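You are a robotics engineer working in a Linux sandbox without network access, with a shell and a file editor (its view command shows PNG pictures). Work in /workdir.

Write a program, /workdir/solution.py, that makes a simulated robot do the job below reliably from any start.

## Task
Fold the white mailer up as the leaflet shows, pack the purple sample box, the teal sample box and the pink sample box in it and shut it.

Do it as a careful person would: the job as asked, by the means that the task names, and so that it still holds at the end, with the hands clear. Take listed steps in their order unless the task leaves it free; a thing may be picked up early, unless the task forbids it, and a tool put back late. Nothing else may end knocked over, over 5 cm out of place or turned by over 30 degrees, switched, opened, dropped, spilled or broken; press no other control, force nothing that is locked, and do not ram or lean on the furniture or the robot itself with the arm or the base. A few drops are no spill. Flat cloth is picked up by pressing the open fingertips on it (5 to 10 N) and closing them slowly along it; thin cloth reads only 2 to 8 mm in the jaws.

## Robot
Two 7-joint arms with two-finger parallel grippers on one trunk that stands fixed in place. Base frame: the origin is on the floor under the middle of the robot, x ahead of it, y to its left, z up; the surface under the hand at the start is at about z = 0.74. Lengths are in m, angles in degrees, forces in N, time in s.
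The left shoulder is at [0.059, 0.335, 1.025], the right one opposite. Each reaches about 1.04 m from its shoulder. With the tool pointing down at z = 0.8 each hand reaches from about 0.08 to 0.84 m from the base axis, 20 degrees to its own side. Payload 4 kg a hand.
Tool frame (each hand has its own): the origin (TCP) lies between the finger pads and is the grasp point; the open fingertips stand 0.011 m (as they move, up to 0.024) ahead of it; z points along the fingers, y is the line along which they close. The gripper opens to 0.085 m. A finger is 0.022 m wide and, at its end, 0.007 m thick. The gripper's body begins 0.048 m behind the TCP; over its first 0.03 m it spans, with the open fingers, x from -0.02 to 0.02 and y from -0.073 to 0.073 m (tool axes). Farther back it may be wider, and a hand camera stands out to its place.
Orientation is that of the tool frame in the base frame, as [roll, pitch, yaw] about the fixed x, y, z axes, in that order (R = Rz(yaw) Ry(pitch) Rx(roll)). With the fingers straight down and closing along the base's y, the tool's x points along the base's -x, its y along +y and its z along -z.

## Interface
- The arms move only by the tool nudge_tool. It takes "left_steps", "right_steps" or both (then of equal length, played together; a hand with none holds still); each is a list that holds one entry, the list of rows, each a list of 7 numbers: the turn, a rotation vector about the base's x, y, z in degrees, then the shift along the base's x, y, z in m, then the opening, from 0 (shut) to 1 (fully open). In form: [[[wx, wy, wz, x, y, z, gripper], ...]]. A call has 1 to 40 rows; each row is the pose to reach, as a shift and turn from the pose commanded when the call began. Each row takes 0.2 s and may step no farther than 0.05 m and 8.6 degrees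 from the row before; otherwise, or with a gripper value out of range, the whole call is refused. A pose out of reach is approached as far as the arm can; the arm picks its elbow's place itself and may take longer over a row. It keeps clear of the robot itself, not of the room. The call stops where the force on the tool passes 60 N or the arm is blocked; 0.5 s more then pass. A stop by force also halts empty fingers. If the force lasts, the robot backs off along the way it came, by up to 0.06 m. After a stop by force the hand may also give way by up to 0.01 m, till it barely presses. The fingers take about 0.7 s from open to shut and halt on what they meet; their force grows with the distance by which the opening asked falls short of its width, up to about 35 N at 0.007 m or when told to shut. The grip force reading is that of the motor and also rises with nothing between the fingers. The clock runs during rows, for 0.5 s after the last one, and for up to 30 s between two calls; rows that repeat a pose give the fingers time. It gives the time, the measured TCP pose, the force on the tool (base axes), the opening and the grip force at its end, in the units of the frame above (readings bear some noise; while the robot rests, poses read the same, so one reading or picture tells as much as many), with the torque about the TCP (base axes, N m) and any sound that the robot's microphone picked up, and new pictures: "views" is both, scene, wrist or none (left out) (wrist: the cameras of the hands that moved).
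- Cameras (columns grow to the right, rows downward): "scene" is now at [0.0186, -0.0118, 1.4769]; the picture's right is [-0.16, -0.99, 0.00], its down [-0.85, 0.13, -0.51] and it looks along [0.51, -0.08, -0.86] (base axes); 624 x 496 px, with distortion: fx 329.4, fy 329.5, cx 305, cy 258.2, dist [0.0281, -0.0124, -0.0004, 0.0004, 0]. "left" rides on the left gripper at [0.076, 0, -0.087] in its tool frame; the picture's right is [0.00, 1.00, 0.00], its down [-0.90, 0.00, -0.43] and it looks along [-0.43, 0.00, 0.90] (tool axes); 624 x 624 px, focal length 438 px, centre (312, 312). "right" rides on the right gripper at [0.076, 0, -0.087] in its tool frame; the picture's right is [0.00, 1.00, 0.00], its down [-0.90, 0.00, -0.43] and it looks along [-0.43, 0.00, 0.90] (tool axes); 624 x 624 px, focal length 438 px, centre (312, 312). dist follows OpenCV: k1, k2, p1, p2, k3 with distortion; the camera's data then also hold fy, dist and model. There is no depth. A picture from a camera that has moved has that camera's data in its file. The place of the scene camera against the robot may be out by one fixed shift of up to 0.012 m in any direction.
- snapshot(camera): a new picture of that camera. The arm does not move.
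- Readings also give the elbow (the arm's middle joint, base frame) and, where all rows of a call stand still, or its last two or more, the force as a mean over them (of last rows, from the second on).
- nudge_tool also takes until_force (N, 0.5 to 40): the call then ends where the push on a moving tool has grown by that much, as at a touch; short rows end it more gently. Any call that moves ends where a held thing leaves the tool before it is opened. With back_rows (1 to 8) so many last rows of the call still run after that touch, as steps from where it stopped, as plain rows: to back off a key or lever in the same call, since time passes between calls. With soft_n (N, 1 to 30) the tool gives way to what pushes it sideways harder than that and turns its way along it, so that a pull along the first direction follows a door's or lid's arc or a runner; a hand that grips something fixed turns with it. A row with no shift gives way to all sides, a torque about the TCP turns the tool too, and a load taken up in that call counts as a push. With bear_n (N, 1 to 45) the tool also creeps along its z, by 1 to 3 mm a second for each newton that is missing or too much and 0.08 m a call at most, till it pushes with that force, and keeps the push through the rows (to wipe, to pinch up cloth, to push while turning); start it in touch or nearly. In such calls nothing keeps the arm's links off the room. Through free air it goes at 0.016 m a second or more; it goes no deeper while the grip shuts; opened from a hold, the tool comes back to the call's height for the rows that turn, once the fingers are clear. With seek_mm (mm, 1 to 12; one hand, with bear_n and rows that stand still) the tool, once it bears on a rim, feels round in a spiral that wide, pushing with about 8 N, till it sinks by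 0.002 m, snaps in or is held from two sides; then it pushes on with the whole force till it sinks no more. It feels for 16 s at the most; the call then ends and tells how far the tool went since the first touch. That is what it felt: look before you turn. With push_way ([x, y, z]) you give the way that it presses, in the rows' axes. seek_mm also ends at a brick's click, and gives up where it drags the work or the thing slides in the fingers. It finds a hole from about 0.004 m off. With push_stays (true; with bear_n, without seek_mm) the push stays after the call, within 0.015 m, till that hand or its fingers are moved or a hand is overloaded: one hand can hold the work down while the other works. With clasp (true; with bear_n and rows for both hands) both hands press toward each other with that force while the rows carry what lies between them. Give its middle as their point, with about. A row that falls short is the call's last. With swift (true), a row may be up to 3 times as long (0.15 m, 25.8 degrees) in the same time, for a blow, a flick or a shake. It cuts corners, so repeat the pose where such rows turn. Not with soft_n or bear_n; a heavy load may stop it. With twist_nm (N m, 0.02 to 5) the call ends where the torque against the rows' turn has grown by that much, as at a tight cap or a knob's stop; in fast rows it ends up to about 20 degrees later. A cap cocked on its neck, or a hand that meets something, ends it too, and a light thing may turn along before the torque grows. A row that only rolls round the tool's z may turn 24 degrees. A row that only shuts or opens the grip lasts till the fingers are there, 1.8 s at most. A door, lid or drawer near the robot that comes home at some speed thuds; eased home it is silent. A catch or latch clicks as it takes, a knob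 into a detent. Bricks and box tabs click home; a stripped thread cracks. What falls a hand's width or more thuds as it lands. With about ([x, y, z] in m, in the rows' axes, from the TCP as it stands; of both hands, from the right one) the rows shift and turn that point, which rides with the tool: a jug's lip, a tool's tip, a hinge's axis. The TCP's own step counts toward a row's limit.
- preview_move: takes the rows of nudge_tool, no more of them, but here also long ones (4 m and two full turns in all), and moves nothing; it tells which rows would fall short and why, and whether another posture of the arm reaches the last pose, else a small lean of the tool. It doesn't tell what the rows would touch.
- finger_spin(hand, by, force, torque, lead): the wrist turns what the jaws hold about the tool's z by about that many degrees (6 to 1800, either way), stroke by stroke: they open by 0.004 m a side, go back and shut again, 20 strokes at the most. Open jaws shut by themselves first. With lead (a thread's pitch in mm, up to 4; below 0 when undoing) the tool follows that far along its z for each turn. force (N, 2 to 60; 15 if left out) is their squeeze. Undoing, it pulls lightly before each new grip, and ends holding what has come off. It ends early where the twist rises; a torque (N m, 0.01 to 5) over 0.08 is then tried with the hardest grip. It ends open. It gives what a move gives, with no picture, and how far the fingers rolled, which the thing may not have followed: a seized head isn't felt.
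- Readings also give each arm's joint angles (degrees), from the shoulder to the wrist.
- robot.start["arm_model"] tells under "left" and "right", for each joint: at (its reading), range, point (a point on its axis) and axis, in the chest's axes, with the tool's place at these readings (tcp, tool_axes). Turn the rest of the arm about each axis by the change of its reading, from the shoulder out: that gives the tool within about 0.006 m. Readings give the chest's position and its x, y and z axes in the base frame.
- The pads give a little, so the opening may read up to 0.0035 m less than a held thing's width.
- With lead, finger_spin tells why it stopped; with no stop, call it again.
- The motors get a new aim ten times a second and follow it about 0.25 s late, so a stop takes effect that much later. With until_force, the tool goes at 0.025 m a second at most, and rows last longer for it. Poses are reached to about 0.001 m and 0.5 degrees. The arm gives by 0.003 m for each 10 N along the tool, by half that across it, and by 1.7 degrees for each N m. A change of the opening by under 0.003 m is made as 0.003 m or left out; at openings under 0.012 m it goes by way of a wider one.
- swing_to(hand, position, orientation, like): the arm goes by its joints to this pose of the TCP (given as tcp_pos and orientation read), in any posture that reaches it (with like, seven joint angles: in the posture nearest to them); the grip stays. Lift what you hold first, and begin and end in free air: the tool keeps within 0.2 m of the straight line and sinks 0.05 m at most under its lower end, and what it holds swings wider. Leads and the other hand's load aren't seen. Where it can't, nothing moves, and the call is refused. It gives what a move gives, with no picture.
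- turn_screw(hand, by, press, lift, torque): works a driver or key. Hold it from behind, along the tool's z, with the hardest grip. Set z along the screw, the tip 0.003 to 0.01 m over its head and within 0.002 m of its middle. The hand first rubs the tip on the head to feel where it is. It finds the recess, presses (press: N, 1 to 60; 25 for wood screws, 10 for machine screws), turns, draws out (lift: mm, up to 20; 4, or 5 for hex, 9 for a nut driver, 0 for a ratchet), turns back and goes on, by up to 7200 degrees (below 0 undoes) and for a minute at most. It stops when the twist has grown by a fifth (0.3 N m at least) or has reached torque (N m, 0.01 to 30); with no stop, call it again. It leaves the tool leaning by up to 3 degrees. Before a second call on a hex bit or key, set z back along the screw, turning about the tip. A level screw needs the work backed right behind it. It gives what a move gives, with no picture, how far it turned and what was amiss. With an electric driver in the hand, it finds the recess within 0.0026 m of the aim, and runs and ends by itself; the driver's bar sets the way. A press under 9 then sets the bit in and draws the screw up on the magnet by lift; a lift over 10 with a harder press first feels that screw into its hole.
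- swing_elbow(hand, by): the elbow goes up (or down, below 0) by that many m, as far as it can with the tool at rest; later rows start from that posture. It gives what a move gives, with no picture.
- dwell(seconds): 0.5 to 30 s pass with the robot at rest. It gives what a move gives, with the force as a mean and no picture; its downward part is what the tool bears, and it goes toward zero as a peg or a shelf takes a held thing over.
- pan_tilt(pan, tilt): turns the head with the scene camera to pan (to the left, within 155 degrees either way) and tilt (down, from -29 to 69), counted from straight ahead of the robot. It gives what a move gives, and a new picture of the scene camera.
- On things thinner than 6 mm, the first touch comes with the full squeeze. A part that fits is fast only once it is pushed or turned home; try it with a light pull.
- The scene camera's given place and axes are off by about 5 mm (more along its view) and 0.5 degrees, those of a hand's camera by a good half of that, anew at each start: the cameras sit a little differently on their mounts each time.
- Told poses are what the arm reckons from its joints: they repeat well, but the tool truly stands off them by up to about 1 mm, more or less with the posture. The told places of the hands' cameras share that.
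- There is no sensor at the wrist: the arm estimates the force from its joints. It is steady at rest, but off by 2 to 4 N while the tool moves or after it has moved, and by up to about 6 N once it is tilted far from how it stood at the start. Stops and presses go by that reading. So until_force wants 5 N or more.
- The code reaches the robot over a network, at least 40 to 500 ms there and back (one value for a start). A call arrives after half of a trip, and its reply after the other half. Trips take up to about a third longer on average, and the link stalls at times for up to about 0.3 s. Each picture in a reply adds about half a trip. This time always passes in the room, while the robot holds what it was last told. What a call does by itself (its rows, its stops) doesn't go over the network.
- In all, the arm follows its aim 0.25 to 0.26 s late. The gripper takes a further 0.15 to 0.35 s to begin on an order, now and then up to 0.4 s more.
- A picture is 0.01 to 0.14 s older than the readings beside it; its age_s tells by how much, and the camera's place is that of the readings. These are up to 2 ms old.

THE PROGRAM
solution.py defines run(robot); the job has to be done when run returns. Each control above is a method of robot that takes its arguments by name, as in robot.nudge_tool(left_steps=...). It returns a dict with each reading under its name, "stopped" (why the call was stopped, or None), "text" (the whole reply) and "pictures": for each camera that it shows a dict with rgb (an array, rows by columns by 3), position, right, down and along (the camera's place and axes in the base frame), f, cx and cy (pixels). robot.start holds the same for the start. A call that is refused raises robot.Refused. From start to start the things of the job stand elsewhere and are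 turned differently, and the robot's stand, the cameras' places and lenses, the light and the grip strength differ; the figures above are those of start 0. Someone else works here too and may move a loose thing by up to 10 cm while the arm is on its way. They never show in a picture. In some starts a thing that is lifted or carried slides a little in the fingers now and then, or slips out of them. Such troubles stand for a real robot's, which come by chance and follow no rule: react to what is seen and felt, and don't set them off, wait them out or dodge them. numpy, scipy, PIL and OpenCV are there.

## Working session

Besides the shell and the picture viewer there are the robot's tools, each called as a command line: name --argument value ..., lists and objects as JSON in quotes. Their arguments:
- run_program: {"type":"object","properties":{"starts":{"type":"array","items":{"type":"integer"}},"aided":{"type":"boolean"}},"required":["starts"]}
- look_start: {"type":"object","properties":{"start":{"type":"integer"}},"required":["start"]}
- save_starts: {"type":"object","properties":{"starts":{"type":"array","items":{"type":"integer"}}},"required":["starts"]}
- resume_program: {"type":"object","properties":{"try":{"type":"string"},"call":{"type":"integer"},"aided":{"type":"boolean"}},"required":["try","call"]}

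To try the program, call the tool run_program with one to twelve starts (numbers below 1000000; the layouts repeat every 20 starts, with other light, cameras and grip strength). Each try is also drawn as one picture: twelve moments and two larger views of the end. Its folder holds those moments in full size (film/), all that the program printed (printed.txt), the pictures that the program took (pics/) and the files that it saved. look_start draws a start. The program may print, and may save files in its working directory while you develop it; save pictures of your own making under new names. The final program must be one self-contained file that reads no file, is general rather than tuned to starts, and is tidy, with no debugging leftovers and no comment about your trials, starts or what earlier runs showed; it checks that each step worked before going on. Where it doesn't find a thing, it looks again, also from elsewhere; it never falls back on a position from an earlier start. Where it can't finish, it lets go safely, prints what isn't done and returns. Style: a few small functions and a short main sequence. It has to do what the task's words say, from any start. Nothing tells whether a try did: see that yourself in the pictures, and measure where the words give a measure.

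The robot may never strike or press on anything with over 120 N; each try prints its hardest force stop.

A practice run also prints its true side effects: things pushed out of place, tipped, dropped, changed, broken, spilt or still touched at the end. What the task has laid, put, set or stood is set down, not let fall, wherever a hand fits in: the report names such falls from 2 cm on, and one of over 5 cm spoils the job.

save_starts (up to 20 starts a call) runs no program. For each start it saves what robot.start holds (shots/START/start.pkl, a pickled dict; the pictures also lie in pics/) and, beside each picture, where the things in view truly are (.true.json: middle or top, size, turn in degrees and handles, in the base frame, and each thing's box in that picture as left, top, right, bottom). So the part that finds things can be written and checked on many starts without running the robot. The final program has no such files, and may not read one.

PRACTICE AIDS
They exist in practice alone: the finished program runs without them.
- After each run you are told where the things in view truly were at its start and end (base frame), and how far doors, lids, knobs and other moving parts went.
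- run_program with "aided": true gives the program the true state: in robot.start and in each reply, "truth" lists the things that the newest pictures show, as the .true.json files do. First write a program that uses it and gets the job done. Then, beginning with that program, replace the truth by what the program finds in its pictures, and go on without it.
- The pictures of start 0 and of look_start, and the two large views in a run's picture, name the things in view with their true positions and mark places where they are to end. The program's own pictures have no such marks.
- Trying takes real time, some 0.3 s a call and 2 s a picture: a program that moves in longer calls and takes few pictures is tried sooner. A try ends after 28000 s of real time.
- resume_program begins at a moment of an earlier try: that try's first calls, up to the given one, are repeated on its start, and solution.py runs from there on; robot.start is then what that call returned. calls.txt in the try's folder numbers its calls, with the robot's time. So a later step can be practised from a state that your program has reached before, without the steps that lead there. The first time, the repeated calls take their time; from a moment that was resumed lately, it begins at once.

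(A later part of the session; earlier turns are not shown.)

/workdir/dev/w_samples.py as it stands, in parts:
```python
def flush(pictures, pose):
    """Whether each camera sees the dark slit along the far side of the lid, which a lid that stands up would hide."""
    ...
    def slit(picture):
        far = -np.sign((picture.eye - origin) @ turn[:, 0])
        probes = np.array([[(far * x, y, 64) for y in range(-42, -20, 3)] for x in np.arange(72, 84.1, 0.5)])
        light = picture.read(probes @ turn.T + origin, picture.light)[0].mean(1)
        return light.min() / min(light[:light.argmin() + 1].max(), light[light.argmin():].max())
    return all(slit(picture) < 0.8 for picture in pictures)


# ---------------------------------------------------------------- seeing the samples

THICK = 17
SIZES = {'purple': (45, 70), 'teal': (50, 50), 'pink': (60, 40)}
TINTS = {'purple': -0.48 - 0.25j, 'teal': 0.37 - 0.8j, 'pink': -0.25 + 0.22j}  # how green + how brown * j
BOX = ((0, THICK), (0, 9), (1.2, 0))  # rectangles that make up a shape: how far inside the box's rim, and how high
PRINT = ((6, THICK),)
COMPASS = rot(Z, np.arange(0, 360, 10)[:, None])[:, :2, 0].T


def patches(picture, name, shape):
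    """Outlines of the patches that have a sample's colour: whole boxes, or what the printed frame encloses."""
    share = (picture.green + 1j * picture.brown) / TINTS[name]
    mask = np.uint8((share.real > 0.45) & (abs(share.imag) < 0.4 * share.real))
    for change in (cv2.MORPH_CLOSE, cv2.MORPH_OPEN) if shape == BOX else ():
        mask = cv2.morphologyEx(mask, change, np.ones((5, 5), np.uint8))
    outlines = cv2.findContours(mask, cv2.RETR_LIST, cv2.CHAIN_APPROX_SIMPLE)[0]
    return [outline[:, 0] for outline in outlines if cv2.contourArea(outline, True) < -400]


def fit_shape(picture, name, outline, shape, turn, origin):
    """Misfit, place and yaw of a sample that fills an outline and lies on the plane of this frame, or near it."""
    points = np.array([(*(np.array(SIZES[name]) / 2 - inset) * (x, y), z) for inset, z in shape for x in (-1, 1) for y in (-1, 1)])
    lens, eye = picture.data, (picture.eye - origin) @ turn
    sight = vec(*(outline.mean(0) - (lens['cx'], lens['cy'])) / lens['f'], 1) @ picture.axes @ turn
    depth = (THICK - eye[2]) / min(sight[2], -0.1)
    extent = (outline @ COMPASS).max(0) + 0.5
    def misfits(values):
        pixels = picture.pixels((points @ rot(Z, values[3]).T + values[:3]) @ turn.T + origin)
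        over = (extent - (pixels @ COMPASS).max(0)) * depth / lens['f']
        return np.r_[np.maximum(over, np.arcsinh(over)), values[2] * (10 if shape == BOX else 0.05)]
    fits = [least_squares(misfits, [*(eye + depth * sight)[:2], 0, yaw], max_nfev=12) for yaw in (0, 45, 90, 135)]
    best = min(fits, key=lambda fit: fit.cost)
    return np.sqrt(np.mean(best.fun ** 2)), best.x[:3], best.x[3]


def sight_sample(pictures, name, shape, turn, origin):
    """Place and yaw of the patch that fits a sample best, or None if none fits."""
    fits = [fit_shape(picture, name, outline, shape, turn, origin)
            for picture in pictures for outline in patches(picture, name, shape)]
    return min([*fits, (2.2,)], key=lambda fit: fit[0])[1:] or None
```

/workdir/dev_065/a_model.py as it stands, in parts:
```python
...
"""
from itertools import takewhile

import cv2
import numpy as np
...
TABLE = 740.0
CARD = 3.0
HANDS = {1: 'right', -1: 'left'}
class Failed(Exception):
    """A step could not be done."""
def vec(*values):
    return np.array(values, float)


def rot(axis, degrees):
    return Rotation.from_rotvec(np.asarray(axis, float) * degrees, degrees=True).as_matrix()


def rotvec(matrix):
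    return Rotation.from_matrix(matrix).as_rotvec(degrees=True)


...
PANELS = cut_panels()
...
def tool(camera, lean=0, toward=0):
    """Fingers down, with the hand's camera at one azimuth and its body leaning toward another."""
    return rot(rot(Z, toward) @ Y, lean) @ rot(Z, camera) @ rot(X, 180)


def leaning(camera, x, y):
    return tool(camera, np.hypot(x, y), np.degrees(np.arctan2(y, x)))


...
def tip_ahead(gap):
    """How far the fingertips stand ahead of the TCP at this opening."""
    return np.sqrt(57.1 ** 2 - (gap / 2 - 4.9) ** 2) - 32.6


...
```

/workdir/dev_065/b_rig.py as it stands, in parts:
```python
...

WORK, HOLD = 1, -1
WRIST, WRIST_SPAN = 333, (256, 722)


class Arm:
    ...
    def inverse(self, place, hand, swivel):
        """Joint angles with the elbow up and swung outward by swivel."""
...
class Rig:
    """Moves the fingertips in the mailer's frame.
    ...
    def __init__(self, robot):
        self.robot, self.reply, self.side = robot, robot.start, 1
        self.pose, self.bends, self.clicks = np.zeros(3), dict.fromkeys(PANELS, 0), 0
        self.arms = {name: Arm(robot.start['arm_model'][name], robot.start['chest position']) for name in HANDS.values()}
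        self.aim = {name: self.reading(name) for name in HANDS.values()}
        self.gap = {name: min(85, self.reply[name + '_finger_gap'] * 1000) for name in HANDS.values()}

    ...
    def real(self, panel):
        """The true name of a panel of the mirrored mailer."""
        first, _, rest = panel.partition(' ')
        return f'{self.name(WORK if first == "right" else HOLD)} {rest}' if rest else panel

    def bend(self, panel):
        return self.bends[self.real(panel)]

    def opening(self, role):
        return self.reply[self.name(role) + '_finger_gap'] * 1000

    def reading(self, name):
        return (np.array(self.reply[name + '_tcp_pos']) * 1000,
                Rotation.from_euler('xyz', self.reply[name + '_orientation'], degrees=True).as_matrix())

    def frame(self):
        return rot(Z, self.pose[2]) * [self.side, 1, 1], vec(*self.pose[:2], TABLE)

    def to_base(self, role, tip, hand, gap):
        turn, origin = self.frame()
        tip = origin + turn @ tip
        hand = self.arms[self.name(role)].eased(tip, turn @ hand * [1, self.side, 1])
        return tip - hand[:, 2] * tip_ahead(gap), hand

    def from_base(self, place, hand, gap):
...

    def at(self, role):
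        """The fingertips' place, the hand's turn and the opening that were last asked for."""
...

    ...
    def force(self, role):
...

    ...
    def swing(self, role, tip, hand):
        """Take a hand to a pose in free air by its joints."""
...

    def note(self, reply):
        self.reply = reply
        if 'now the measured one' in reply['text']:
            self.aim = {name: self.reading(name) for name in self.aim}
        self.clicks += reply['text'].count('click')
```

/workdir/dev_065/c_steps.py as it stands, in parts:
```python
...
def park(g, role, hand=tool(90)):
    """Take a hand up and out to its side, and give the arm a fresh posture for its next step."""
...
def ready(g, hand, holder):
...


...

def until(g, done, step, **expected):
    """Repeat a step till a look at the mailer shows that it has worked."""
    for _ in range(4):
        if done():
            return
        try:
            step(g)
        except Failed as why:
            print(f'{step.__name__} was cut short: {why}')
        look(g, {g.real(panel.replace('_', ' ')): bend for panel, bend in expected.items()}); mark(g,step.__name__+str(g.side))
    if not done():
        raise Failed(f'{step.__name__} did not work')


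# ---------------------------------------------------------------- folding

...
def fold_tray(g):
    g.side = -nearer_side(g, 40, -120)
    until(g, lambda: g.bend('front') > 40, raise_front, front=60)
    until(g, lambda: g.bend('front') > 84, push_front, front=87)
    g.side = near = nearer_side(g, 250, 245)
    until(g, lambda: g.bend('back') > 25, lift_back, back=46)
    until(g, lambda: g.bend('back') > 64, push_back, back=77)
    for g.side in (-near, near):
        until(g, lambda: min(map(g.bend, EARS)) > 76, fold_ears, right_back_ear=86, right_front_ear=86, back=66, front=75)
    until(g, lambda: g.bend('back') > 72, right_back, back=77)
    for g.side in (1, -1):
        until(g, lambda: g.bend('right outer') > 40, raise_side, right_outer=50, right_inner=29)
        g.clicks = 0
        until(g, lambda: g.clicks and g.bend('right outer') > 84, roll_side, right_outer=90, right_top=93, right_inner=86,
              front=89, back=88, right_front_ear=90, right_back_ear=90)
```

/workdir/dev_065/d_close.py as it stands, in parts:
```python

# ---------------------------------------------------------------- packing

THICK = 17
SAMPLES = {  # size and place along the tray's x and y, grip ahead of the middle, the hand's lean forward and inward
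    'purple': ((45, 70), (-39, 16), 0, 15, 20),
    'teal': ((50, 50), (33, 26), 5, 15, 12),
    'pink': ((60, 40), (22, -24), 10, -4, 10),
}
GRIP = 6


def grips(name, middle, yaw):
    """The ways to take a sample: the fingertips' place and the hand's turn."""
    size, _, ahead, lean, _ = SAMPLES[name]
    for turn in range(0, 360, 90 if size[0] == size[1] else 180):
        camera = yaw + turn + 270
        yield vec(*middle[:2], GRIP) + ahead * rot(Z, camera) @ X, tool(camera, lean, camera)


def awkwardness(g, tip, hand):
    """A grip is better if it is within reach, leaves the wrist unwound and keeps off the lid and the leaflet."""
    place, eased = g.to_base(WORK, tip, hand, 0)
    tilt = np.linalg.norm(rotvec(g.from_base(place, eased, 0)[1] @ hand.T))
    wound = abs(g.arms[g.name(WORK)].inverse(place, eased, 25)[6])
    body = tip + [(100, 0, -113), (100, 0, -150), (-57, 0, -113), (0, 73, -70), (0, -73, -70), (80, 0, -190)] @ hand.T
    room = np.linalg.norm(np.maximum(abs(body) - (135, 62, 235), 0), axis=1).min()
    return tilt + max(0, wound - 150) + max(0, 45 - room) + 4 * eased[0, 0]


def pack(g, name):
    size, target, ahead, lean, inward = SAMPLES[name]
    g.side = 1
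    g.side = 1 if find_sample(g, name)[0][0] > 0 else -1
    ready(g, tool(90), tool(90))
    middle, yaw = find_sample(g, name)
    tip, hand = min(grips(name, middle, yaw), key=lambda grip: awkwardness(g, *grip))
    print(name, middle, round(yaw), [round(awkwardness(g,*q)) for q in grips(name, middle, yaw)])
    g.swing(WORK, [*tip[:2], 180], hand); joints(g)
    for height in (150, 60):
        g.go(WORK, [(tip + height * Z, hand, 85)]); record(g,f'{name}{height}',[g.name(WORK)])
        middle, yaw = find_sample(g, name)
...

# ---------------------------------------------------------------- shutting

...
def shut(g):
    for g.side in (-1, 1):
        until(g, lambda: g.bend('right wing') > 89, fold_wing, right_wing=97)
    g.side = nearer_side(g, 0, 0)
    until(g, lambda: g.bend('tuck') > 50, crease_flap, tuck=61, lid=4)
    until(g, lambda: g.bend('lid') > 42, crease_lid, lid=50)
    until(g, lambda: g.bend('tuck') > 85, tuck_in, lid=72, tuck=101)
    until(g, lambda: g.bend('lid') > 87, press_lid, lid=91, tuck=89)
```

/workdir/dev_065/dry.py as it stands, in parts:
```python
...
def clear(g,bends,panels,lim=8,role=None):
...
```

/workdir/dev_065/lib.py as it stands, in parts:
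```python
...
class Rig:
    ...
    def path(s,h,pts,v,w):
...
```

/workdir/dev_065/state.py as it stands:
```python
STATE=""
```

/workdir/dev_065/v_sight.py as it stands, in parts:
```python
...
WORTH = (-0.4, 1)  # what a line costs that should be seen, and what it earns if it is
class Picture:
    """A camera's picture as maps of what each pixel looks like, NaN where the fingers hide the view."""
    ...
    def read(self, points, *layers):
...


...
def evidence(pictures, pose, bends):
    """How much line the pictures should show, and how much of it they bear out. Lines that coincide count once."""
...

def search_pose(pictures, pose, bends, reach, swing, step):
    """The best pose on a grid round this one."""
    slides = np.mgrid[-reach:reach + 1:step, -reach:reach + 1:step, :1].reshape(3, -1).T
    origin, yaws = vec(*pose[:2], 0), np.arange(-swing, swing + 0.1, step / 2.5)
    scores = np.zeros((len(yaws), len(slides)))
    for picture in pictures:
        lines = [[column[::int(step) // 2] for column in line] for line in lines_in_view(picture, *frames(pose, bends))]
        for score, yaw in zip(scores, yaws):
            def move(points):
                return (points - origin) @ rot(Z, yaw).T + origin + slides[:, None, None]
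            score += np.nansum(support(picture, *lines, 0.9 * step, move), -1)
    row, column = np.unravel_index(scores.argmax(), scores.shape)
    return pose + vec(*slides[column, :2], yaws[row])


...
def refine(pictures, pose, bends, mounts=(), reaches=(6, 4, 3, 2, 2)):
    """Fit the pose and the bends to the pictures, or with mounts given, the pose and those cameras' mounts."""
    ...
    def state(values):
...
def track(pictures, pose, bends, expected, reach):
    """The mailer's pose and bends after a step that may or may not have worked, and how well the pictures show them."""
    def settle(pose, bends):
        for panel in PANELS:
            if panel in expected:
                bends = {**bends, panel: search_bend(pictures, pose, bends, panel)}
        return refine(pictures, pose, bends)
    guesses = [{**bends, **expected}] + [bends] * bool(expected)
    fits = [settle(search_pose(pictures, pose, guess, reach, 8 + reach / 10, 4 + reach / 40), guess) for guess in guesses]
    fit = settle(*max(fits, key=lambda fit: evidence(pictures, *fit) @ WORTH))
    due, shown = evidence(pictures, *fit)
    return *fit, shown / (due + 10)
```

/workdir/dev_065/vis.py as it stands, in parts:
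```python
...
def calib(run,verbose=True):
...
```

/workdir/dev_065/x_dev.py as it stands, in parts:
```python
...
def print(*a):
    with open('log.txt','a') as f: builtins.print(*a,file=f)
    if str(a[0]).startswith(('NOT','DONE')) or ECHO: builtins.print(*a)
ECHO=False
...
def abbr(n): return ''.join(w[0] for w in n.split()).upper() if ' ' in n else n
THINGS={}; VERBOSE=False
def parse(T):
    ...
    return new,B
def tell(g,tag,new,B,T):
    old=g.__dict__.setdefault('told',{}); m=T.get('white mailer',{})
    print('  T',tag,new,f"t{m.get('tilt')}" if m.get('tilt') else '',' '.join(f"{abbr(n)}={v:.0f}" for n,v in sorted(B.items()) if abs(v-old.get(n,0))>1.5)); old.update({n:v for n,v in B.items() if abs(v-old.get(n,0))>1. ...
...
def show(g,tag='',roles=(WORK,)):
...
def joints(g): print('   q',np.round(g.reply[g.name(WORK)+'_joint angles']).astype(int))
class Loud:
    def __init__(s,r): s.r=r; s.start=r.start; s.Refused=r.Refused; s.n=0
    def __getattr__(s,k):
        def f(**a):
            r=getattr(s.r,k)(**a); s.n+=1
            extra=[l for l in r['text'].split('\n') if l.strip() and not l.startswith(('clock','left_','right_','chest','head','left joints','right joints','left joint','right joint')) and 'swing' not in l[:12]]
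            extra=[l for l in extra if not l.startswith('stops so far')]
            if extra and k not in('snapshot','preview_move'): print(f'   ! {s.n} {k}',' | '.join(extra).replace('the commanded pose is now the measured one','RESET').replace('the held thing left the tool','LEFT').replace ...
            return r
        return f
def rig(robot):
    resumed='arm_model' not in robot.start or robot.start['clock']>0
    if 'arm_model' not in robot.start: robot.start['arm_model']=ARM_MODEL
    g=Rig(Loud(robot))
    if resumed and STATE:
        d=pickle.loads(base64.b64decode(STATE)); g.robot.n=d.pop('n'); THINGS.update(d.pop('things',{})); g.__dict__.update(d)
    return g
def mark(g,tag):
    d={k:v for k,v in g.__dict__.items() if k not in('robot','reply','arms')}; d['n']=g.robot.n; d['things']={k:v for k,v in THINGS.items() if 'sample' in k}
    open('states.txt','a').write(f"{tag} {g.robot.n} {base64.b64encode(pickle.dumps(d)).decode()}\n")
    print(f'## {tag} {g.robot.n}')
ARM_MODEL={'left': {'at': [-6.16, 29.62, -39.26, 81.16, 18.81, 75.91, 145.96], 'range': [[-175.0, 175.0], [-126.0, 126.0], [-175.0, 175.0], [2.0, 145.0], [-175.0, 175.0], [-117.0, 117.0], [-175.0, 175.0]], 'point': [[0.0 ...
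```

```bash
cd /workdir; python3 - <<'EOF'
import re
s=open('dev/w_samples.py').read()
head=s[:s.index('# ---------------------------------------------------------------- seeing the samples')]
head=head.replace("""        return light.min() / min(light[:light.argmin() + 1].max(), light[light.argmin():].max())
    return all(slit(picture) < 0.8 for picture in pictures)""","""        return light.min() < 0.8 * min(light[:light.argmin() + 1].max(), light[light.argmin():].max())
    return all(map(slit, pictures))""")
open('dev/w_samples.py','w').write(head+'''# ---------------------------------------------------------------- seeing the samples

class Sample(NamedTuple):
    size: tuple    # along the tray's x and y
    frame: tuple   # of the field inside the line that is printed on its top
    tint: complex  # how green + how brown * j
    target: tuple  # its place in the tray
    ahead: float   # how far in front of its middle it is gripped
    lean: float    # of the hand, to the front
    inward: float  # how far it is tilted as it is set down, to keep the outer finger off the wall


SAMPLES = {
    'purple': Sample((45, 70), (30.7, 53.3), -0.48 - 0.25j, (-39, 16), 0, 15, 20),
    'teal': Sample((50, 50), (34, 37.4), 0.37 - 0.8j, (33, 26), 5, 15, 12),
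    'pink': Sample((60, 40), (46, 27.3), -0.25 + 0.22j, (22, -24), 10, -4, 10),
}
THICK = 17
COMPASS = rot(Z, np.arange(0, 360, 10)[:, None])[:, :2, 0].T


def patches(picture, sample, whole):
    """Outlines of the patches that have a sample's colour: whole ones, or as parted by the printed line."""
    share = (picture.green + 1j * picture.brown) / sample.tint
    mask = np.uint8((share.real > 0.45) & (abs(share.imag) < 0.4 * share.real))
    for change in (cv2.MORPH_CLOSE, cv2.MORPH_OPEN) if whole else ():
        mask = cv2.morphologyEx(mask, change, np.ones((5, 5), np.uint8))
    outlines = cv2.findContours(mask, cv2.RETR_LIST, cv2.CHAIN_APPROX_SIMPLE)[0]
    return [outline[:, 0] for outline in outlines if cv2.contourArea(outline, True) < -400]


def fit_shape(picture, outline, points, turn, origin, firmness):
    """Misfit, place and yaw of a shape that fills an outline and stands on the plane of this frame, or near it."""
    lens, eye = picture.data, (picture.eye - origin) @ turn
    sight = vec(*(outline.mean(0) - (lens['cx'], lens['cy'])) / lens['f'], 1) @ picture.axes @ turn
    depth = (THICK - eye[2]) / min(sight[2], -0.1)
    extent = (outline @ COMPASS).max(0) + 0.5
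    def misfits(values):
        pixels = picture.pixels((points @ rot(Z, values[3]).T + values[:3]) @ turn.T + origin)
        over = (extent - (pixels @ COMPASS).max(0)) * depth / lens['f']
        return np.r_[np.maximum(over, np.arcsinh(over)), values[2] * firmness]
    fits = [least_squares(misfits, [*(eye + depth * sight)[:2], 0, yaw], max_nfev=12) for yaw in (0, 45, 90, 135)]
    best = min(fits, key=lambda fit: fit.cost)
    return np.sqrt(np.mean(best.fun ** 2)), best.x[:3], best.x[3]


def sightings(pictures, sample, turn, origin, held=False):
    """Places and yaws at which a sample may be, the likeliest first.

    One that lies is known by its outline; one that is held by its print, as the fingers take on its colour.
    """
    layers = [(sample.frame, THICK)] if held else [(sample.size, THICK), (sample.size, 9), (vec(*sample.size) - 2.4, 0)]
    points = np.array([(x * size[0] / 2, y * size[1] / 2, z) for size, z in layers for x in (-1, 1) for y in (-1, 1)])
    fits = [fit_shape(picture, outline, points, turn, origin, 0.05 if held else 10)
            for picture in pictures for outline in patches(picture, sample, not held)]
    return [fit[1:] for fit in sorted(fits, key=lambda fit: fit[0]) if fit[0] < (0.8 if held else 2)]
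''')
s=open('dev/a_model.py').read()
s=s.replace("from itertools import takewhile\n","from itertools import takewhile\nfrom typing import NamedTuple\n")
open('dev/a_model.py','w').write(s)
EOF
cat dev/a_model.py dev/b_rig.py dev/v_sight.py dev/w_samples.py dev/c_steps.py dev/x_dev.py > solution.py; dev/py <<'EOF'
from vis import *
np.set_printoptions(precision=1)
for run in ['065_start33','065_start39','065_start21','063_start0','063_start5','063_start2','063_start11']:
    R,M,P,pose=calib(run,False); o=''
    for d in R:
        for n,sm in SAMPLES.items():
            if d['tag'] in(n+'gripped',n+'carried'):
                h=list(d['pictures'])[0]; p=Picture(d['pictures'][h],M[h]); P,H=d['hands'][h]
                tip=P+H[:,2]*tip_ahead(sm.size[0]-10)
                turn=H@tool(270,sm.lean,270).T; origin=tip+turn@(0,sm.ahead,-6)
                f=sightings([p],sm,turn,origin,True)
                o+=f" {d['tag'][:2]}{f[0][0] if f else None}"
    print(run[-7:],o)
    # all sightings on the table: false ones?
    last={}
    for i,d in enumerate(R):
        last.update(d['truth'])
        if d['tag'] not in('look','cal'): continue
        for h,c in d['pictures'].items():
            if h=='scene': continue
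            p=Picture(c,M[h],True)
            for n,sm in SAMPLES.items():
                t=last.get(n+' sample box')
                for pl,yaw in sightings([p],sm,np.eye(3),TABLE*Z):
                    e=pl[:2]-np.array(t['centre'][:2])*1000
                    if np.linalg.norm(e)>13: print('   ',i,h,n,pl,e)
EOF
```

```text
start33  pu[ 0.4  1.8 -1.4] pu[ 0.2 -1.  -1.9] te[-0.9  0.4  2.7] teNone pi[-0.7  1.1 -1.5] pi[-1.   1.5 -1.6]
start39  pu[ 0.4  0.6 -1.6] pu[-0.5  1.4 -1.8] te[-1.4  4.6 -2.5] te[-1.3  3.4 -2.1] pi[-0.8 -0.5 -0.7] pi[-1.9  0.2 -0.4]
    37 left purple [521.9  87.8  -0. ] [  1.9 -14.2]
start21  pu[-0.  -1.7 -0.7] pu[-1.8 -1.4 -1. ] te[-1.7 -0.9  2.5] te[-1.9 -0.2  2.4] piNone piNone
    12 left pink [ 548.6 -680.4    0. ] [ -34.4 -472.4]
_start0  pu[-0.7 -0.   2.5] pu[-1.5 -2.   2.3] te[-1.2  1.8  1.9] te[-1.5 -1.5  2.6] pi[-1.7  2.1 -3.7] pi[-1.8  2.9 -5.6]
_start5  pu[ 0.5  1.9 -1. ] pu[ 2.3  2.8 -0.8] te[ 2.3  3.3 -0. ] te[ 2.   2.8 -0.1] pi[-2.7  2.  -4.9] piNone
_start2  pu[-0.7  1.7 -0.7] pu[-1.8  1.6 -1.1] te[-1.9  3.7 -0.9] te[-2.5  3.1 -1.1] pi[ 0.6 -0.  -1.4] pi[ 1.5 -0.1 -1.3]
start11  pu[ 1.1  1.6 -2.6] pu[-0.   1.4 -3.2] te[-0.9  4.2 -1.3] te[-0.3  2.5 -0.9] pi[-0.3  2.1 -3.7] pi[-0.3  2.  -3.7]
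```

```bash
cd /workdir; python3 - <<'EOF'
import re
def clean(s):
    s=re.sub(r"; (show|truth|mark|record|joints)\(g[^\n;]*?\)(?=;|\n)","",s)
    s=re.sub(r"; (show|truth|mark|record|joints)\(g[^\n;]*?\)(?=;|\n)","",s)
    s=re.sub(r"\n    show\(g[^\n]*","",s)
    return s
s=clean(open('dev/c_steps.py').read())
a=s.index("def until(g"); b=s.index("# ---------------------------------------------------------------- folding")
s=s[:a]+'''def raise_hands(g):
    for role in (WORK, HOLD):
        tip = g.at(role)[0]
        g.go(role, [[*tip[:2], max(tip[2], 290)]])
    for role in (WORK, HOLD):
        g.swing(role, [role * 300, -10, 300], tool(90))


def both_views(g, x, y, hand):
    """Pictures of both hands' cameras from high up: the right hand is posed as given, the left as its mirror image."""
    hands = {WORK: hand, HOLD: hand * [[-1], [1], [1]] * [1, -1, 1]}
    ready(g, hands[WORK], hands[HOLD])
    for role in hands:
        g.go(role, [([role * 240, -10, 300], hands[role], 85), [role * x, y, 300]])
    return [g.picture(g.name(role)) for role in hands]


def side_views(g, y=-70):
    return both_views(g, 150, y, leaning(20, 14, -12))


# ---------------------------------------------------------------- looking

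def sight_blank(g):
    """Roughly where the flat blank lies, by the camera on the head."""
    for turn in (None, (0, 60), (30, 55), (-30, 55)):
        if turn:
            g.note(g.robot.pan_tilt(pan=turn[0], tilt=turn[1]))
        pictures = [g.picture('scene')]
        pose = search_pose(pictures, AHEAD, g.bends, 322, 56, 14)
        pose = search_pose(pictures, pose, g.bends, 16, 6, 4)
        if clarity(pictures, pose, g.bends) > 0.4:
            return pose
    raise Failed('the flat mailer is not in sight')


def survey(g):
    """Find the blank, and learn from views of it from opposite sides how the hands' cameras sit."""
    for _ in range(3):
        raise_hands(g)
        g.pose, pictures = sight_blank(g), []
        for role in (WORK, HOLD):
            for camera in (90 - 60 * role, 90 + 120 * role):
                g.swing(role, [role * 240, -10, 300], tool(camera))
                g.go(role, [(vec(0, 50, 300) + 20 * tool(camera)[:, 0], tool(camera), 85)])
                pictures.append(g.picture(g.name(role)))
                g.go(role, [[role * 240, -10, 300]])
            park(g, role)
        pictures += side_views(g)
        g.pose, _ = refine(pictures, search_pose(pictures, g.pose, g.bends, 36, 7.2, 6), g.bends,
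                           [g.mounts[name] for name in HANDS.values()], (10, 8, 6, 4, 3, 2, 2))
        if clarity(pictures, g.pose, g.bends) > 0.8:
            return
    raise Failed('the hand cameras do not show the flat mailer clearly')


def look(g, expected):
    """See where the mailer is, how its creases are bent and which samples it holds."""
    for y, reach in ((-70, 28), (-70, 120), (-110, 120), (-20, 200)):
        pictures = side_views(g, y)
        pose, bends = track(pictures, g.pose, g.bends, expected, reach)
        if clarity(pictures, pose, bends) > 0.5:
            break
        expected = {**{panel: g.bends[panel] for panel in list(PANELS)[1:]}, **expected}
    else:
        raise Failed('the mailer is not in sight')
    g.pose, g.bends = pose, bends
    g.shut = bends['lid'] > 78 and flush(pictures, pose)
    turn, origin = g.frame()
    g.packed = {name for name, sample in SAMPLES.items() for place, _ in sightings(pictures, sample, turn, origin + CARD * Z)
                if abs(place[0]) < 75 and abs(place[1]) < 50}


def until(g, done, step, *details, **expected):
    """Repeat a step till a look at the mailer shows that it has worked; expected are the bends that it should leave."""
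    what = ' '.join((step.__name__.replace('_', ' '), *details))
    for _ in range(5):
        if done():
            return
        try:
            step(g, *details)
        except Failed as why:
            print(f'{what} was cut short: {why}')
        look(g, {g.real(panel.replace('_', ' ')): bend for panel, bend in expected.items()})
    if not done():
        raise Failed(f'{what} did not work')


'''+s[b:]
s=s.replace("raise_front, front=60)","raise_front, front=53)").replace("lift_back, back=46)","lift_back, back=38)").replace("right_back_ear=86, right_front_ear=86, back=66, front=75)","right_back_ear=88, right_front_ear=88, back=60, front=81)")
open('dev/c_steps.py','w').write(s)

s=open('dev/v_sight.py').read()
s=s.replace('''def search_pose(''','''def clarity(pictures, pose, bends):
    """The share of the mailer's lines that the pictures bear out."""
    due, shown = evidence(pictures, pose, bends)
    return shown / (due + 10)


def search_pose(''',1)
s=s.replace('''    fit = settle(*max(fits, key=lambda fit: evidence(pictures, *fit) @ WORTH))
    due, shown = evidence(pictures, *fit)
    return *fit, shown / (due + 10)''','''    return settle(*max(fits, key=lambda fit: evidence(pictures, *fit) @ WORTH))''')
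s=s.replace("may or may not have worked, and how well the pictures show them.","may or may not have worked.")
open('dev/v_sight.py','w').write(s)

s=open('dev/b_rig.py').read()
s=s.replace("WORK, HOLD = 1, -1\n","WORK, HOLD = 1, -1\nAHEAD = vec(450, 0, -90)  # x, y and yaw of a frame in the middle of the table before the robot\n")
s=s.replace("""        self.pose, self.bends, self.clicks = np.zeros(3), dict.fromkeys(PANELS, 0), 0
""","""        self.pose, self.bends, self.clicks, self.packed, self.shut = AHEAD, dict.fromkeys(PANELS, 0), 0, set(), False
        self.mounts = {camera: np.zeros(6) for camera in ('scene', *HANDS.values())}
""")
s=s.replace("""    def note(self, reply):""","""    def picture(self, camera):
        self.note(self.robot.snapshot(camera=camera))
        return Picture(self.reply['pictures'][camera], self.mounts[camera], self.gap.get(camera, 0) > 80)

    def note(self, reply):""")
open('dev/b_rig.py','w').write(s)

s=clean(open('dev/d_close.py').read())
b=s.index("# ---------------------------------------------------------------- shutting")
s='''

# ---------------------------------------------------------------- packing

GRIP = 5  # height of the fingertips over a sample's bottom


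def on_table(g, pictures, sample):
    """Where a sample lies outside the tray, or None. The green table round it tells it from the things next door."""
    turn, origin = g.frame()
    for place, yaw in sightings(pictures, sample, turn, origin):
        ring = (place + 55 * np.c_[COMPASS.T, 0 * COMPASS[0]]) @ turn.T + origin
        if any(np.mean(picture.read(ring, picture.green)[0] > 0.1) > 0.2 for picture in pictures):
            return place, yaw


def seek(g, sample):
    """Look for a sample behind and before the tray, and turn to the side that it lies on."""
    for x, y in ((200, 130), (200, -90), (330, 40), (170, 210)):
        pictures = both_views(g, x, y, tool(90))
        seen = on_table(g, pictures, sample)
        if seen:
            g.side *= 1 if seen[0][0] > 0 else -1
            return on_table(g, pictures, sample)
    raise Failed('it is not in sight')


def grips(sample, middle, yaw):
    """The ways to take a sample: the fingertips' place and the hand's turn."""
    for turn in range(0, 360, 90 if sample.size[0] == sample.size[1] else 180):
        hand = tool(yaw + turn + 270)
        yield middle + GRIP * Z + sample.ahead * hand[:, 0], rot(-hand[:, 1], sample.lean) @ hand


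def awkwardness(g, tip, hand):
    """A grip is better if it is within reach, leaves the wrist unwound and keeps off the lid and the leaflet."""
    place, eased = g.to_base(WORK, tip, hand, 0)
    tilt = np.linalg.norm(rotvec(g.from_base(place, eased, 0)[1] @ hand.T))
    wound = abs(g.arms[g.name(WORK)].inverse(place, eased, 25)[6])
    body = tip + [(100, 0, -113), (100, 0, -150), (-57, 0, -113), (0, 73, -70), (0, -73, -70), (80, 0, -190)] @ hand.T
    room = np.linalg.norm(np.maximum(abs(body) - (135, 62, 235), 0), axis=1).min()
    return tilt + max(0, wound - 150) + max(0, 45 - room) + 4 * eased[0, 0]


def take(g, sample):
    """Come down on a sample, aiming anew at each height, and grip it."""
    tip, hand = min(grips(sample, *seek(g, sample)), key=lambda grip: awkwardness(g, *grip))
    ready(g, tool(90), tool(90))
    g.swing(WORK, [*tip[:2], 180], hand)
    for height in (150, 60, 20):
        g.go(WORK, [(tip + height * Z, hand, 85)])
        seen = on_table(g, [g.picture(g.name(WORK))], sample)
        if not seen or np.linalg.norm(seen[0] - tip) > sample.ahead + 20:
            raise Failed('it has moved')
        tip, hand = max(grips(sample, *seen), key=lambda grip: grip[1][:, 0] @ hand[:, 0])
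    g.go(WORK, [(tip + 17 * Z, hand, sample.size[0] + 16), tip, (tip, hand, sample.size[0] - 10)], step=8)


def check_hold(g, sample):
    if abs(g.opening(WORK) - sample.size[0]) > 5:
        raise Failed('it is not between the fingers')


def in_hand(g, sample):
    """How far a held sample sits off its planned place, in its own axes, or None if its print does not show."""
    check_hold(g, sample)
    name = g.name(WORK)
    place, hand = g.reading(name)
    turn = hand @ tool(270, sample.lean, 270).T
    origin = place + hand[:, 2] * tip_ahead(g.gap[name]) + turn @ (0, sample.ahead, -GRIP)
    return next((place * (0, 1, 1) for place, _ in sightings([g.picture(name)], sample, turn, origin, held=True)), None)


def let_down(g, lowest):
    """Lower what the working hand holds till it rests on something, and let go of it."""
    free = g.force(WORK)[2]
    while g.at(WORK)[0][2] > lowest + 0.5 and g.force(WORK)[2] - free < 7:
        tip = g.at(WORK)[0]
        g.go(WORK, [[*tip[:2], max(lowest, tip[2] - 4)]])
    tip, hand, _ = g.at(WORK)
    g.go(WORK, [(tip + np.sign(tip[0]) * X, hand, g.opening(WORK) + 7)])
    g.go(WORK, [tip - 20 * hand[:, 2]], step=5)
    g.go(WORK, [tip - 80 * hand[:, 2]])


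def carry(g, sample, seat):
    """Bring a held sample to just over its place, allowing for a slide in the fingers; gives the height to land at."""
    outward = np.sign(sample.target[0] * g.side)
    tilt, half = rot(Y, -outward * sample.inward), outward * sample.size[0] / 2
    edge = vec(sample.target[0] * g.side - half, sample.target[1], CARD + 1.5)
    tip, hand = edge + tilt @ vec(half, -sample.ahead, GRIP), tool(270, sample.lean, 270)
    g.go(WORK, [g.at(WORK)[0] + 30 * Z, g.at(WORK)[0] + 150 * Z])
    check_hold(g, sample)
    g.swing(WORK, [210, -40, 150], hand)
    check_hold(g, sample)
    g.go(WORK, [([tip[0], -40, 125], tilt @ hand)])
    now = in_hand(g, sample)
    if now is not None and seat is not None and np.linalg.norm(now - seat) > 4:
        tip -= tilt @ np.clip(now - seat, -10, 10)
    g.go(WORK, [tip + vec(-6 * outward, -8, 85), tip + vec(0, -2, 35), tip + 20 * Z])
    check_hold(g, sample)
    return tip[2]


def pack(g, name):
    sample = SAMPLES[name]
    take(g, sample)
    seat = in_hand(g, sample)
    if seat is not None and np.linalg.norm(seat) > 9:
        raise Failed('it sits badly between the fingers')
    try:
        let_down(g, carry(g, sample, seat))
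    except Failed:
        if g.opening(WORK) > g.at(WORK)[2] + 5:
            let_down(g, GRIP)
        raise
    g.go(WORK, [[0, -30, 150], ([100, -30, 200], tool(235))])


'''+s[b:]
s=s.replace("""    until(g, lambda: g.bend('lid') > 87, press_lid, lid=91, tuck=89)
""","""    until(g, lambda: g.shut, press_lid, lid=91, tuck=89)


# ---------------------------------------------------------------- the job

def run(robot):
    g = Rig(robot)
    try:
        survey(g)
        fold_tray(g)
        for name in SAMPLES:
            until(g, lambda: name in g.packed, pack, name)
        shut(g)
        print('The mailer is folded, packed and shut.')
    except (Failed, robot.Refused) as why:
        print(f'Not done, the mailer is not shut (packed: {", ".join(g.packed) or "nothing"}): {why}')
        with suppress(Failed, robot.Refused):
            ready(g, tool(90), tool(90))
""")
open('dev/d_close.py','w').write(s)
s=open('dev/a_model.py').read()
s=s.replace("from itertools","from contextlib import suppress\nfrom itertools")
open('dev/a_model.py','w').write(s)
EOF
grep -n "show\|truth\|mark(\|record" dev/c_steps.py dev/d_close.py
python3 - <<'EOF'
s=open('/workdir/dev/x_dev.py').read()
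a=s.index("def tell(g"); b=s.index("class Loud"); c=s.index("ARM_MODEL={")
new=s[:a]+s[b:s.index("def rig(robot)")]+'''def mark(g,tag):
    d={k:v for k,v in g.__dict__.items() if k not in('robot','reply','arms')}; d['n']=g.robot.n
    open('states.txt','a').write(f"{tag} {g.robot.n} {base64.b64encode(pickle.dumps(d)).decode()}\\n")
import sys,time
_picture,_go,_look,_survey,_init,_on_table,_in_hand,_clarity=Rig.picture,Rig.go,look,survey,Rig.__init__,on_table,in_hand,clarity
RECENT=[]; QS=[]
def picture(g,camera):
    who=sys._getframe(1).f_code.co_name
    p=_picture(g,camera); T={t['name']:t for t in g.reply.get('truth') or []}; THINGS.update(T); RECENT.append(T)
    P=dict(p.data); P['rgb']=cv2.imencode('.png',np.ascontiguousarray(P['rgb']))[1]
    pickle.dump(dict(tag=who,pictures={camera:P},truth=T,pose=g.pose,bends=dict(g.bends),side=g.side,mounts=g.mounts,extra=EXPECT[0],hands={h:g.reading(h) for h in HANDS.values()}),open(f'rec_{g.robot.n:04d}.pkl','wb'))
    return p
EXPECT=[None]
def go(g,role,points,step=40):
    f=sys._getframe(1); who=f.f_code.co_name
    try: _go(g,role,points,step)
    finally:
        if who not in('park','both_views','survey','raise_hands','go'):
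            open('moves.txt','a').write(f"{g.robot.n} [{g.reply['clock']:.0f}] {who}:{f.f_lineno-f.f_code.co_firstlineno} {g.name(role)[0].upper()} p{g.tip(role)} e{g.tip(role)-g.at(role)[0]} F{g.force(role)} g{g.opening(role):.0f}\\n")
def clarity(*a):
    QS.append(_clarity(*a)); return QS[-1]
def report(g,tag,before,t0):
    T={}
    for t in RECENT[-2:]: T.update(t)
    o=''
    if T:
        new,B=parse(T); o=f" | err {g.pose-new if new is not None else ''} "+' '.join(f"{abbr(n)}{g.bends[n]-v:+.0f}" for n,v in B.items() if abs(g.bends[n]-v)>3.5)
        for n in g.packed:
            t=T.get(n+' sample box')
            if t and tag.startswith('pack'): o+=f" {n[:2]}{rot(Z,-g.pose[2])@(np.array(t['centre'])*1000-vec(*g.pose[:2],740))}t{t['tilt']}"
    print(f"## {tag} {g.robot.n} {g.reply['clock']:.0f}s cpu{time.process_time()-t0:.0f} q{'/'.join(f'{q:.2f}' for q in QS)} {g.pose}",' '.join(f"{abbr(n)}={v:.0f}" for n,v in g.bends.items() if abs(v-before[n])>2.5),''.join(n[:2] for n in sorted(g.packed)),'SHUT' if g.shut else '',o)
    QS.clear(); mark(g,tag)
def look(g,expected):
    f=sys._getframe(1); before=dict(g.bends); t0=time.process_time(); EXPECT[0]=expected
    try: _look(g,expected)
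    finally: report(g,f.f_locals.get('what','look').replace(' ','_')+str(g.side),before,t0)
def survey(g):
    if g.robot.n: return
    t0=time.process_time(); _survey(g); report(g,'survey',g.bends,t0)
def on_table(g,pictures,sample):
    r=_on_table(g,pictures,sample); print('    seen',g.robot.n,r and (r[0],round(r[1]))); return r
def in_hand(g,sample):
    r=_in_hand(g,sample); print('    in hand',g.robot.n,r); return r
def init(g,robot):
    resumed='arm_model' not in robot.start or robot.start['clock']>0
    if 'arm_model' not in robot.start: robot.start['arm_model']=ARM_MODEL
    _init(g,Loud(robot))
    if resumed and STATE:
        d=pickle.loads(base64.b64decode(STATE)); g.robot.n=d.pop('n'); g.__dict__.update(d)
Rig.picture,Rig.go,Rig.__init__=picture,go,init
'''+s[c:]
new=new.replace("if str(a[0]).startswith(('NOT','DONE')) or ECHO","if not str(a[0]).startswith((' ','#')) or ECHO")
open('/workdir/dev/x_dev.py','w').write(new)
EOF
cat > dev/mk <<'EOF'
#!/bin/sh
cd /workdir; cat dev/a_model.py dev/b_rig.py dev/v_sight.py dev/w_samples.py dev/c_steps.py dev/d_close.py > dev/final.py
if [ "$1" = final ]; then cp dev/final.py solution.py; else cat dev/final.py dev/x_dev.py dev/state.py "$@" > solution.py; fi; python3 -c "import solution"
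EOF
dev/mk; wc -l dev/final.py; python3 -m pyflakes dev/final.py 2>&1 | head; python3 - <<'EOF'
import sys; sys.path.insert(0,'/workdir')
from solution import *
from builtins import print
h=leaning(20,14,-12); print(np.abs(h*[[-1],[1],[1]]*[1,-1,1]-leaning(160,-14,-12)).max())
h=tool(50); print(np.abs(rot(-h[:,1],15)@h-tool(50,15,50)).max())
EOF
```

```text
dev/c_steps.py:90:    raise Failed('the hand cameras do not show the flat mailer clearly')
dev/c_steps.py:111:    """Repeat a step till a look at the mailer shows that it has worked; expected are the bends that it should leave."""
dev/d_close.py:65:    """How far a held sample sits off its planned place, in its own axes, or None if its print does not show."""
1181 dev/final.py
python3.13: No module named pyflakes
2.220446049250313e-16
1.1102230246251565e-16
```

run_program --starts '[21,33]' --aided true

```text
start 21: the program crashed; ended at 20 s after 5 calls; force stops 0; side effects: none; picture: runs/066_start21/film.png
truly, at the start (base frame, m): white mailer middle [0.356, -0.096, 0.741], turned -65.0 degrees; purple sample box middle [0.385, 0.192, 0.748], turned 107.0 degrees; white mailer inside top [0.359, -0.094, 0.743], turned -65.0 degrees; teal sample box middle [0.554, 0.202, 0.748], turned -73.0 degrees; pink sample box middle [0.583, -0.208, 0.748], turned 21.0 degrees; white mailer right outer wall middle [0.407, -0.205, 0.741], turned to -0.0 degrees (shut 90.0, open 0.0); white mailer right wall top middle [0.422, -0.236, 0.741], turned to 0.0 degrees (shut 90.0, open 0.0); white mailer right back ear middle [0.481, -0.158, 0.741], turned to 0.0 degrees (shut 90.0, open 0.0); white mailer right inner wall middle [0.437, -0.267, 0.741], turned to 0.0 degrees (shut 90.0, open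 0.0); white mailer right front ear middle [0.325, -0.233, 0.741], turned to -0.0 degrees (shut 90.0, open 0.0); white mailer back wall middle [0.435, -0.058, 0.741], turned to -0.0 degrees (shut 90.0, open 0.0); white mailer right lid wing middle [0.557, -0.112, 0.741], turned to 0.0 degrees (shut 90.0, open 0.0); white mailer front wall middle [0.277, -0.134, 0.741], turned to 0.0 degrees (shut 90.0, open 0.0); white mailer left lid wing middle [0.471, 0.069, 0.741], turned to 0.0 degrees (shut 90.0, open 0.0); white mailer lid middle [0.513, -0.021, 0.741], turned to -0.0 degrees (shut 90.0, open 0.0); white mailer left back ear middle [0.387, 0.04, 0.741], turned to 0.0 degrees (shut 90.0, open 0.0)
truly, at the end (base frame, m): white mailer middle [0.356, -0.096, 0.741], turned -65.0 degrees; purple sample box middle [0.385, 0.192, 0.748], turned 107.0 degrees; white mailer inside top [0.359, -0.094, 0.743], turned -65.0 degrees; teal sample box middle [0.554, 0.202, 0.748], turned -73.0 degrees; pink sample box middle [0.583, -0.208, 0.748], turned 21.0 degrees; white mailer right inner wall middle [0.437, -0.267, 0.741], turned to 0.0 degrees (shut 90.0, open 0.0); white mailer right wall top middle [0.422, -0.236, 0.741], turned to 0.0 degrees (shut 90.0, open 0.0); white mailer right outer wall middle [0.407, -0.205, 0.741], turned to -0.0 degrees (shut 90.0, open 0.0); white mailer right front ear middle [0.325, -0.233, 0.741], turned to -0.0 degrees (shut 90.0, open 0.0); white mailer right back ear middle [0.481, -0.158, 0.741], turned to 0.0 degrees (shut 90.0, open 0.0); teal box middle [0.49, -0.47, 0.758], turned -90.0 degrees; pinch roller middle [0.58, 0.48, 0.751], turned -90.0 degrees; white mailer right lid wing middle [0.557, -0.112, 0.741], turned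 to 0.0 degrees (shut 90.0, open 0.0); roller bush middle [0.5, 0.52, 0.745], turned -90.0 degrees; white mailer left lid wing middle [0.471, 0.069, 0.741], turned to 0.0 degrees (shut 90.0, open 0.0); white mailer front wall middle [0.277, -0.134, 0.741], turned to 0.0 degrees (shut 90.0, open 0.0)
truly, parts that move: white mailer right outer wall turns from 90 (shut) to 0 (open) degrees: -0 at the start, -0 to -0 on the way, -0 at the end; white mailer right wall top turns from 90 (shut) to 0 (open) degrees: 0 at the start, 0 to 0 on the way, 0 at the end; white mailer right back ear turns from 90 (shut) to 0 (open) degrees: 0 at the start, 0 to 0 on the way, 0 at the end; white mailer right inner wall turns from 90 (shut) to 0 (open) degrees: 0 at the start, 0 to 0 on the way, 0 at the end; white mailer right front ear turns from 90 (shut) to 0 (open) degrees: -0 at the start, -0 to -0 on the way, -0 at the end; white mailer back wall turns from 90 (shut) to 0 (open) degrees: -0 at the start, -0 to -0 on the way, -0 at the end; white mailer right lid wing turns from 90 (shut) to 0 (open) degrees: 0 at the start, 0 to 0 on the way, 0 at the end; white mailer front wall turns from 90 (shut) to 0 (open) degrees: 0 at the start, 0 to 0 on the way, 0 at the end
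Traceback (most recent call last):
  File "solution.py", line 1172, in run
    survey(g)
    ~~~~~~^^^
  File "solution.py", line 1266, in survey
    t0=time.process_time(); _survey(g); report(g,'survey',g.bends,t0)
                            ~~~~~~~^^^
  File "solution.py", line 670, in survey
    g.pose, pictures = sight_blank(g), []
                       ~~~~~~~~~~~^^^
  File "solution.py", line 658, in sight_blank
    pictures = [g.picture('scene')]
                ~~~~~~~~~^^^^^^^^^
  File "solution.py", line 1238, in picture
    pickle.dump(dict(tag=who,pictures={camera:P},truth=T,pose=g.pose,bends=dict(g.bends),side=g.side,mounts=g.mounts,extra=EXPECT[0],hands={h:g.reading(h) for h in HANDS.values()}),open(f'rec_{g.robot.n:04d}.pkl','wb'))
                                                                                                                                              ~~~~~~~~~^^^
  File "solution.py", line 223, in reading
    return (np.array(self.reply[name + '_tcp_pos']) * 1000,
                     ~~~~~~~~~~^^^^^^^^^^^^^^^^^^^
KeyError: 'right_tcp_pos'

start 33: the program crashed; ended at 20 s after 5 calls; force stops 0; side effects: none; picture: runs/066_start33/film.png
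truly, at the start (base frame, m): white mailer middle [0.432, 0.08, 0.741], turned -118.0 degrees; purple sample box middle [0.552, 0.341, 0.748], turned 146.0 degrees; white mailer inside top [0.436, 0.079, 0.743], turned -118.0 degrees; teal sample box middle [0.671, 0.213, 0.748], turned -44.0 degrees; pink sample box middle [0.66, -0.188, 0.748], turned 27.0 degrees; white mailer left inner wall middle [0.522, 0.247, 0.741], turned to 0.0 degrees (shut 90.0, open 0.0); white mailer left wall top middle [0.506, 0.217, 0.741], turned to 0.0 degrees (shut 90.0, open 0.0); white mailer right back ear middle [0.457, -0.057, 0.741], turned to 0.0 degrees (shut 90.0, open 0.0); white mailer left front ear middle [0.408, 0.218, 0.741], turned to -0.0 degrees (shut 90.0, open 0.0); white mailer right lid wing middle [0.539, -0.09, 0.741], turned to 0.0 degrees (shut 90.0, open 0.0); white mailer right outer wall middle [0.376, -0.025, 0.741], turned to -0.0 degrees (shut 90.0, open 0.0); white mailer right wall top middle [0.359, -0.056, 0.741], turned to 0.0 degrees (shut 90.0, open 0.0); white mailer left outer wall middle [0.489, 0.186, 0.741], turned to -0.0 degrees (shut 90.0, open 0.0); white mailer right inner wall middle [0.343, -0.086, 0.741], turned to 0.0 degrees (shut 90.0, open 0.0); white mailer back wall middle [0.51, 0.039, 0.741], turned to -0.0 degrees (shut 90.0, open 0.0); roller bush middle [0.6, 0.57, 0.745], turned -90.0 degrees
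truly, at the end (base frame, m): white mailer middle [0.432, 0.08, 0.741], turned -118.0 degrees; purple sample box middle [0.552, 0.341, 0.748], turned 146.0 degrees; white mailer inside top [0.436, 0.079, 0.743], turned -118.0 degrees; teal sample box middle [0.671, 0.213, 0.748], turned -44.0 degrees; pink sample box middle [0.66, -0.188, 0.748], turned 27.0 degrees; white mailer left front ear middle [0.408, 0.218, 0.741], turned to -0.0 degrees (shut 90.0, open 0.0); white mailer left inner wall middle [0.522, 0.247, 0.741], turned to 0.0 degrees (shut 90.0, open 0.0); white mailer left wall top middle [0.506, 0.217, 0.741], turned to 0.0 degrees (shut 90.0, open 0.0); white mailer left outer wall middle [0.489, 0.186, 0.741], turned to -0.0 degrees (shut 90.0, open 0.0); teal box middle [0.59, -0.42, 0.758], turned -90.0 degrees; white mailer front wall middle [0.355, 0.122, 0.741], turned to 0.0 degrees (shut 90.0, open 0.0); white mailer left back ear middle [0.561, 0.137, 0.741], turned to 0.0 degrees (shut 90.0, open 0.0); white mailer right lid wing middle [0.539, -0.09, 0.741], turned to 0.0 degrees (shut 90.0, open 0.0); white mailer right inner wall middle [0.343, -0.086, 0.741], turned to 0.0 degrees (shut 90.0, open 0.0); white mailer right back ear middle [0.457, -0.057, 0.741], turned to 0.0 degrees (shut 90.0, open 0.0); white mailer right wall top middle [0.359, -0.056, 0.741], turned to 0.0 degrees (shut 90.0, open 0.0)
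truly, parts that move: white mailer left inner wall turns from 90 (shut) to 0 (open) degrees: 0 at the start, 0 to 0 on the way, 0 at the end; white mailer left wall top turns from 90 (shut) to 0 (open) degrees: 0 at the start, 0 to 0 on the way, 0 at the end; white mailer right back ear turns from 90 (shut) to 0 (open) degrees: 0 at the start, 0 to 0 on the way, 0 at the end; white mailer left front ear turns from 90 (shut) to 0 (open) degrees: -0 at the start, -0 to -0 on the way, -0 at the end; white mailer right lid wing turns from 90 (shut) to 0 (open) degrees: 0 at the start, 0 to 0 on the way, 0 at the end; white mailer right outer wall turns from 90 (shut) to 0 (open) degrees: -0 at the start, -0 to -0 on the way, -0 at the end; white mailer right wall top turns from 90 (shut) to 0 (open) degrees: 0 at the start, 0 to 0 on the way, 0 at the end; white mailer left outer wall turns from 90 (shut) to 0 (open) degrees: -0 at the start, -0 to -0 on the way, -0 at the end
Traceback (most recent call last):
  File "solution.py", line 1172, in run
    survey(g)
    ~~~~~~^^^
  File "solution.py", line 1266, in survey
    t0=time.process_time(); _survey(g); report(g,'survey',g.bends,t0)
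                            ~~~~~~~^^^
  File "solution.py", line 670, in survey
    g.pose, pictures = sight_blank(g), []
                       ~~~~~~~~~~~^^^
  File "solution.py", line 658, in sight_blank
    pictures = [g.picture('scene')]
                ~~~~~~~~~^^^^^^^^^
  File "solution.py", line 1238, in picture
    pickle.dump(dict(tag=who,pictures={camera:P},truth=T,pose=g.pose,bends=dict(g.bends),side=g.side,mounts=g.mounts,extra=EXPECT[0],hands={h:g.reading(h) for h in HANDS.values()}),open(f'rec_{g.robot.n:04d}.pkl','wb'))
                                                                                                                                              ~~~~~~~~~^^^
  File "solution.py", line 223, in reading
    return (np.array(self.reply[name + '_tcp_pos']) * 1000,
                     ~~~~~~~~~~^^^^^^^^^^^^^^^^^^^
KeyError: 'right_tcp_pos'
```

```bash
cd /workdir; python3 - <<'EOF'
s=open('dev/b_rig.py').read()
s=s.replace("""        self.note(self.robot.snapshot(camera=camera))
        return Picture(self.reply['pictures'][camera], self.mounts[camera], self.gap.get(camera, 0) > 80)""","""        data = self.robot.snapshot(camera=camera)['pictures'][camera]
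        return Picture(data, self.mounts[camera], self.gap.get(camera, 0) > 80)""")
open('dev/b_rig.py','w').write(s)
s=open('dev/x_dev.py').read()
s=s.replace("g.reply.get('truth')","g.robot.last.get('truth')").replace("s.n+=1\n","s.n+=1; s.last=r\n")
open('dev/x_dev.py','w').write(s)
EOF
dev/mk
```

```text
(no output)
```

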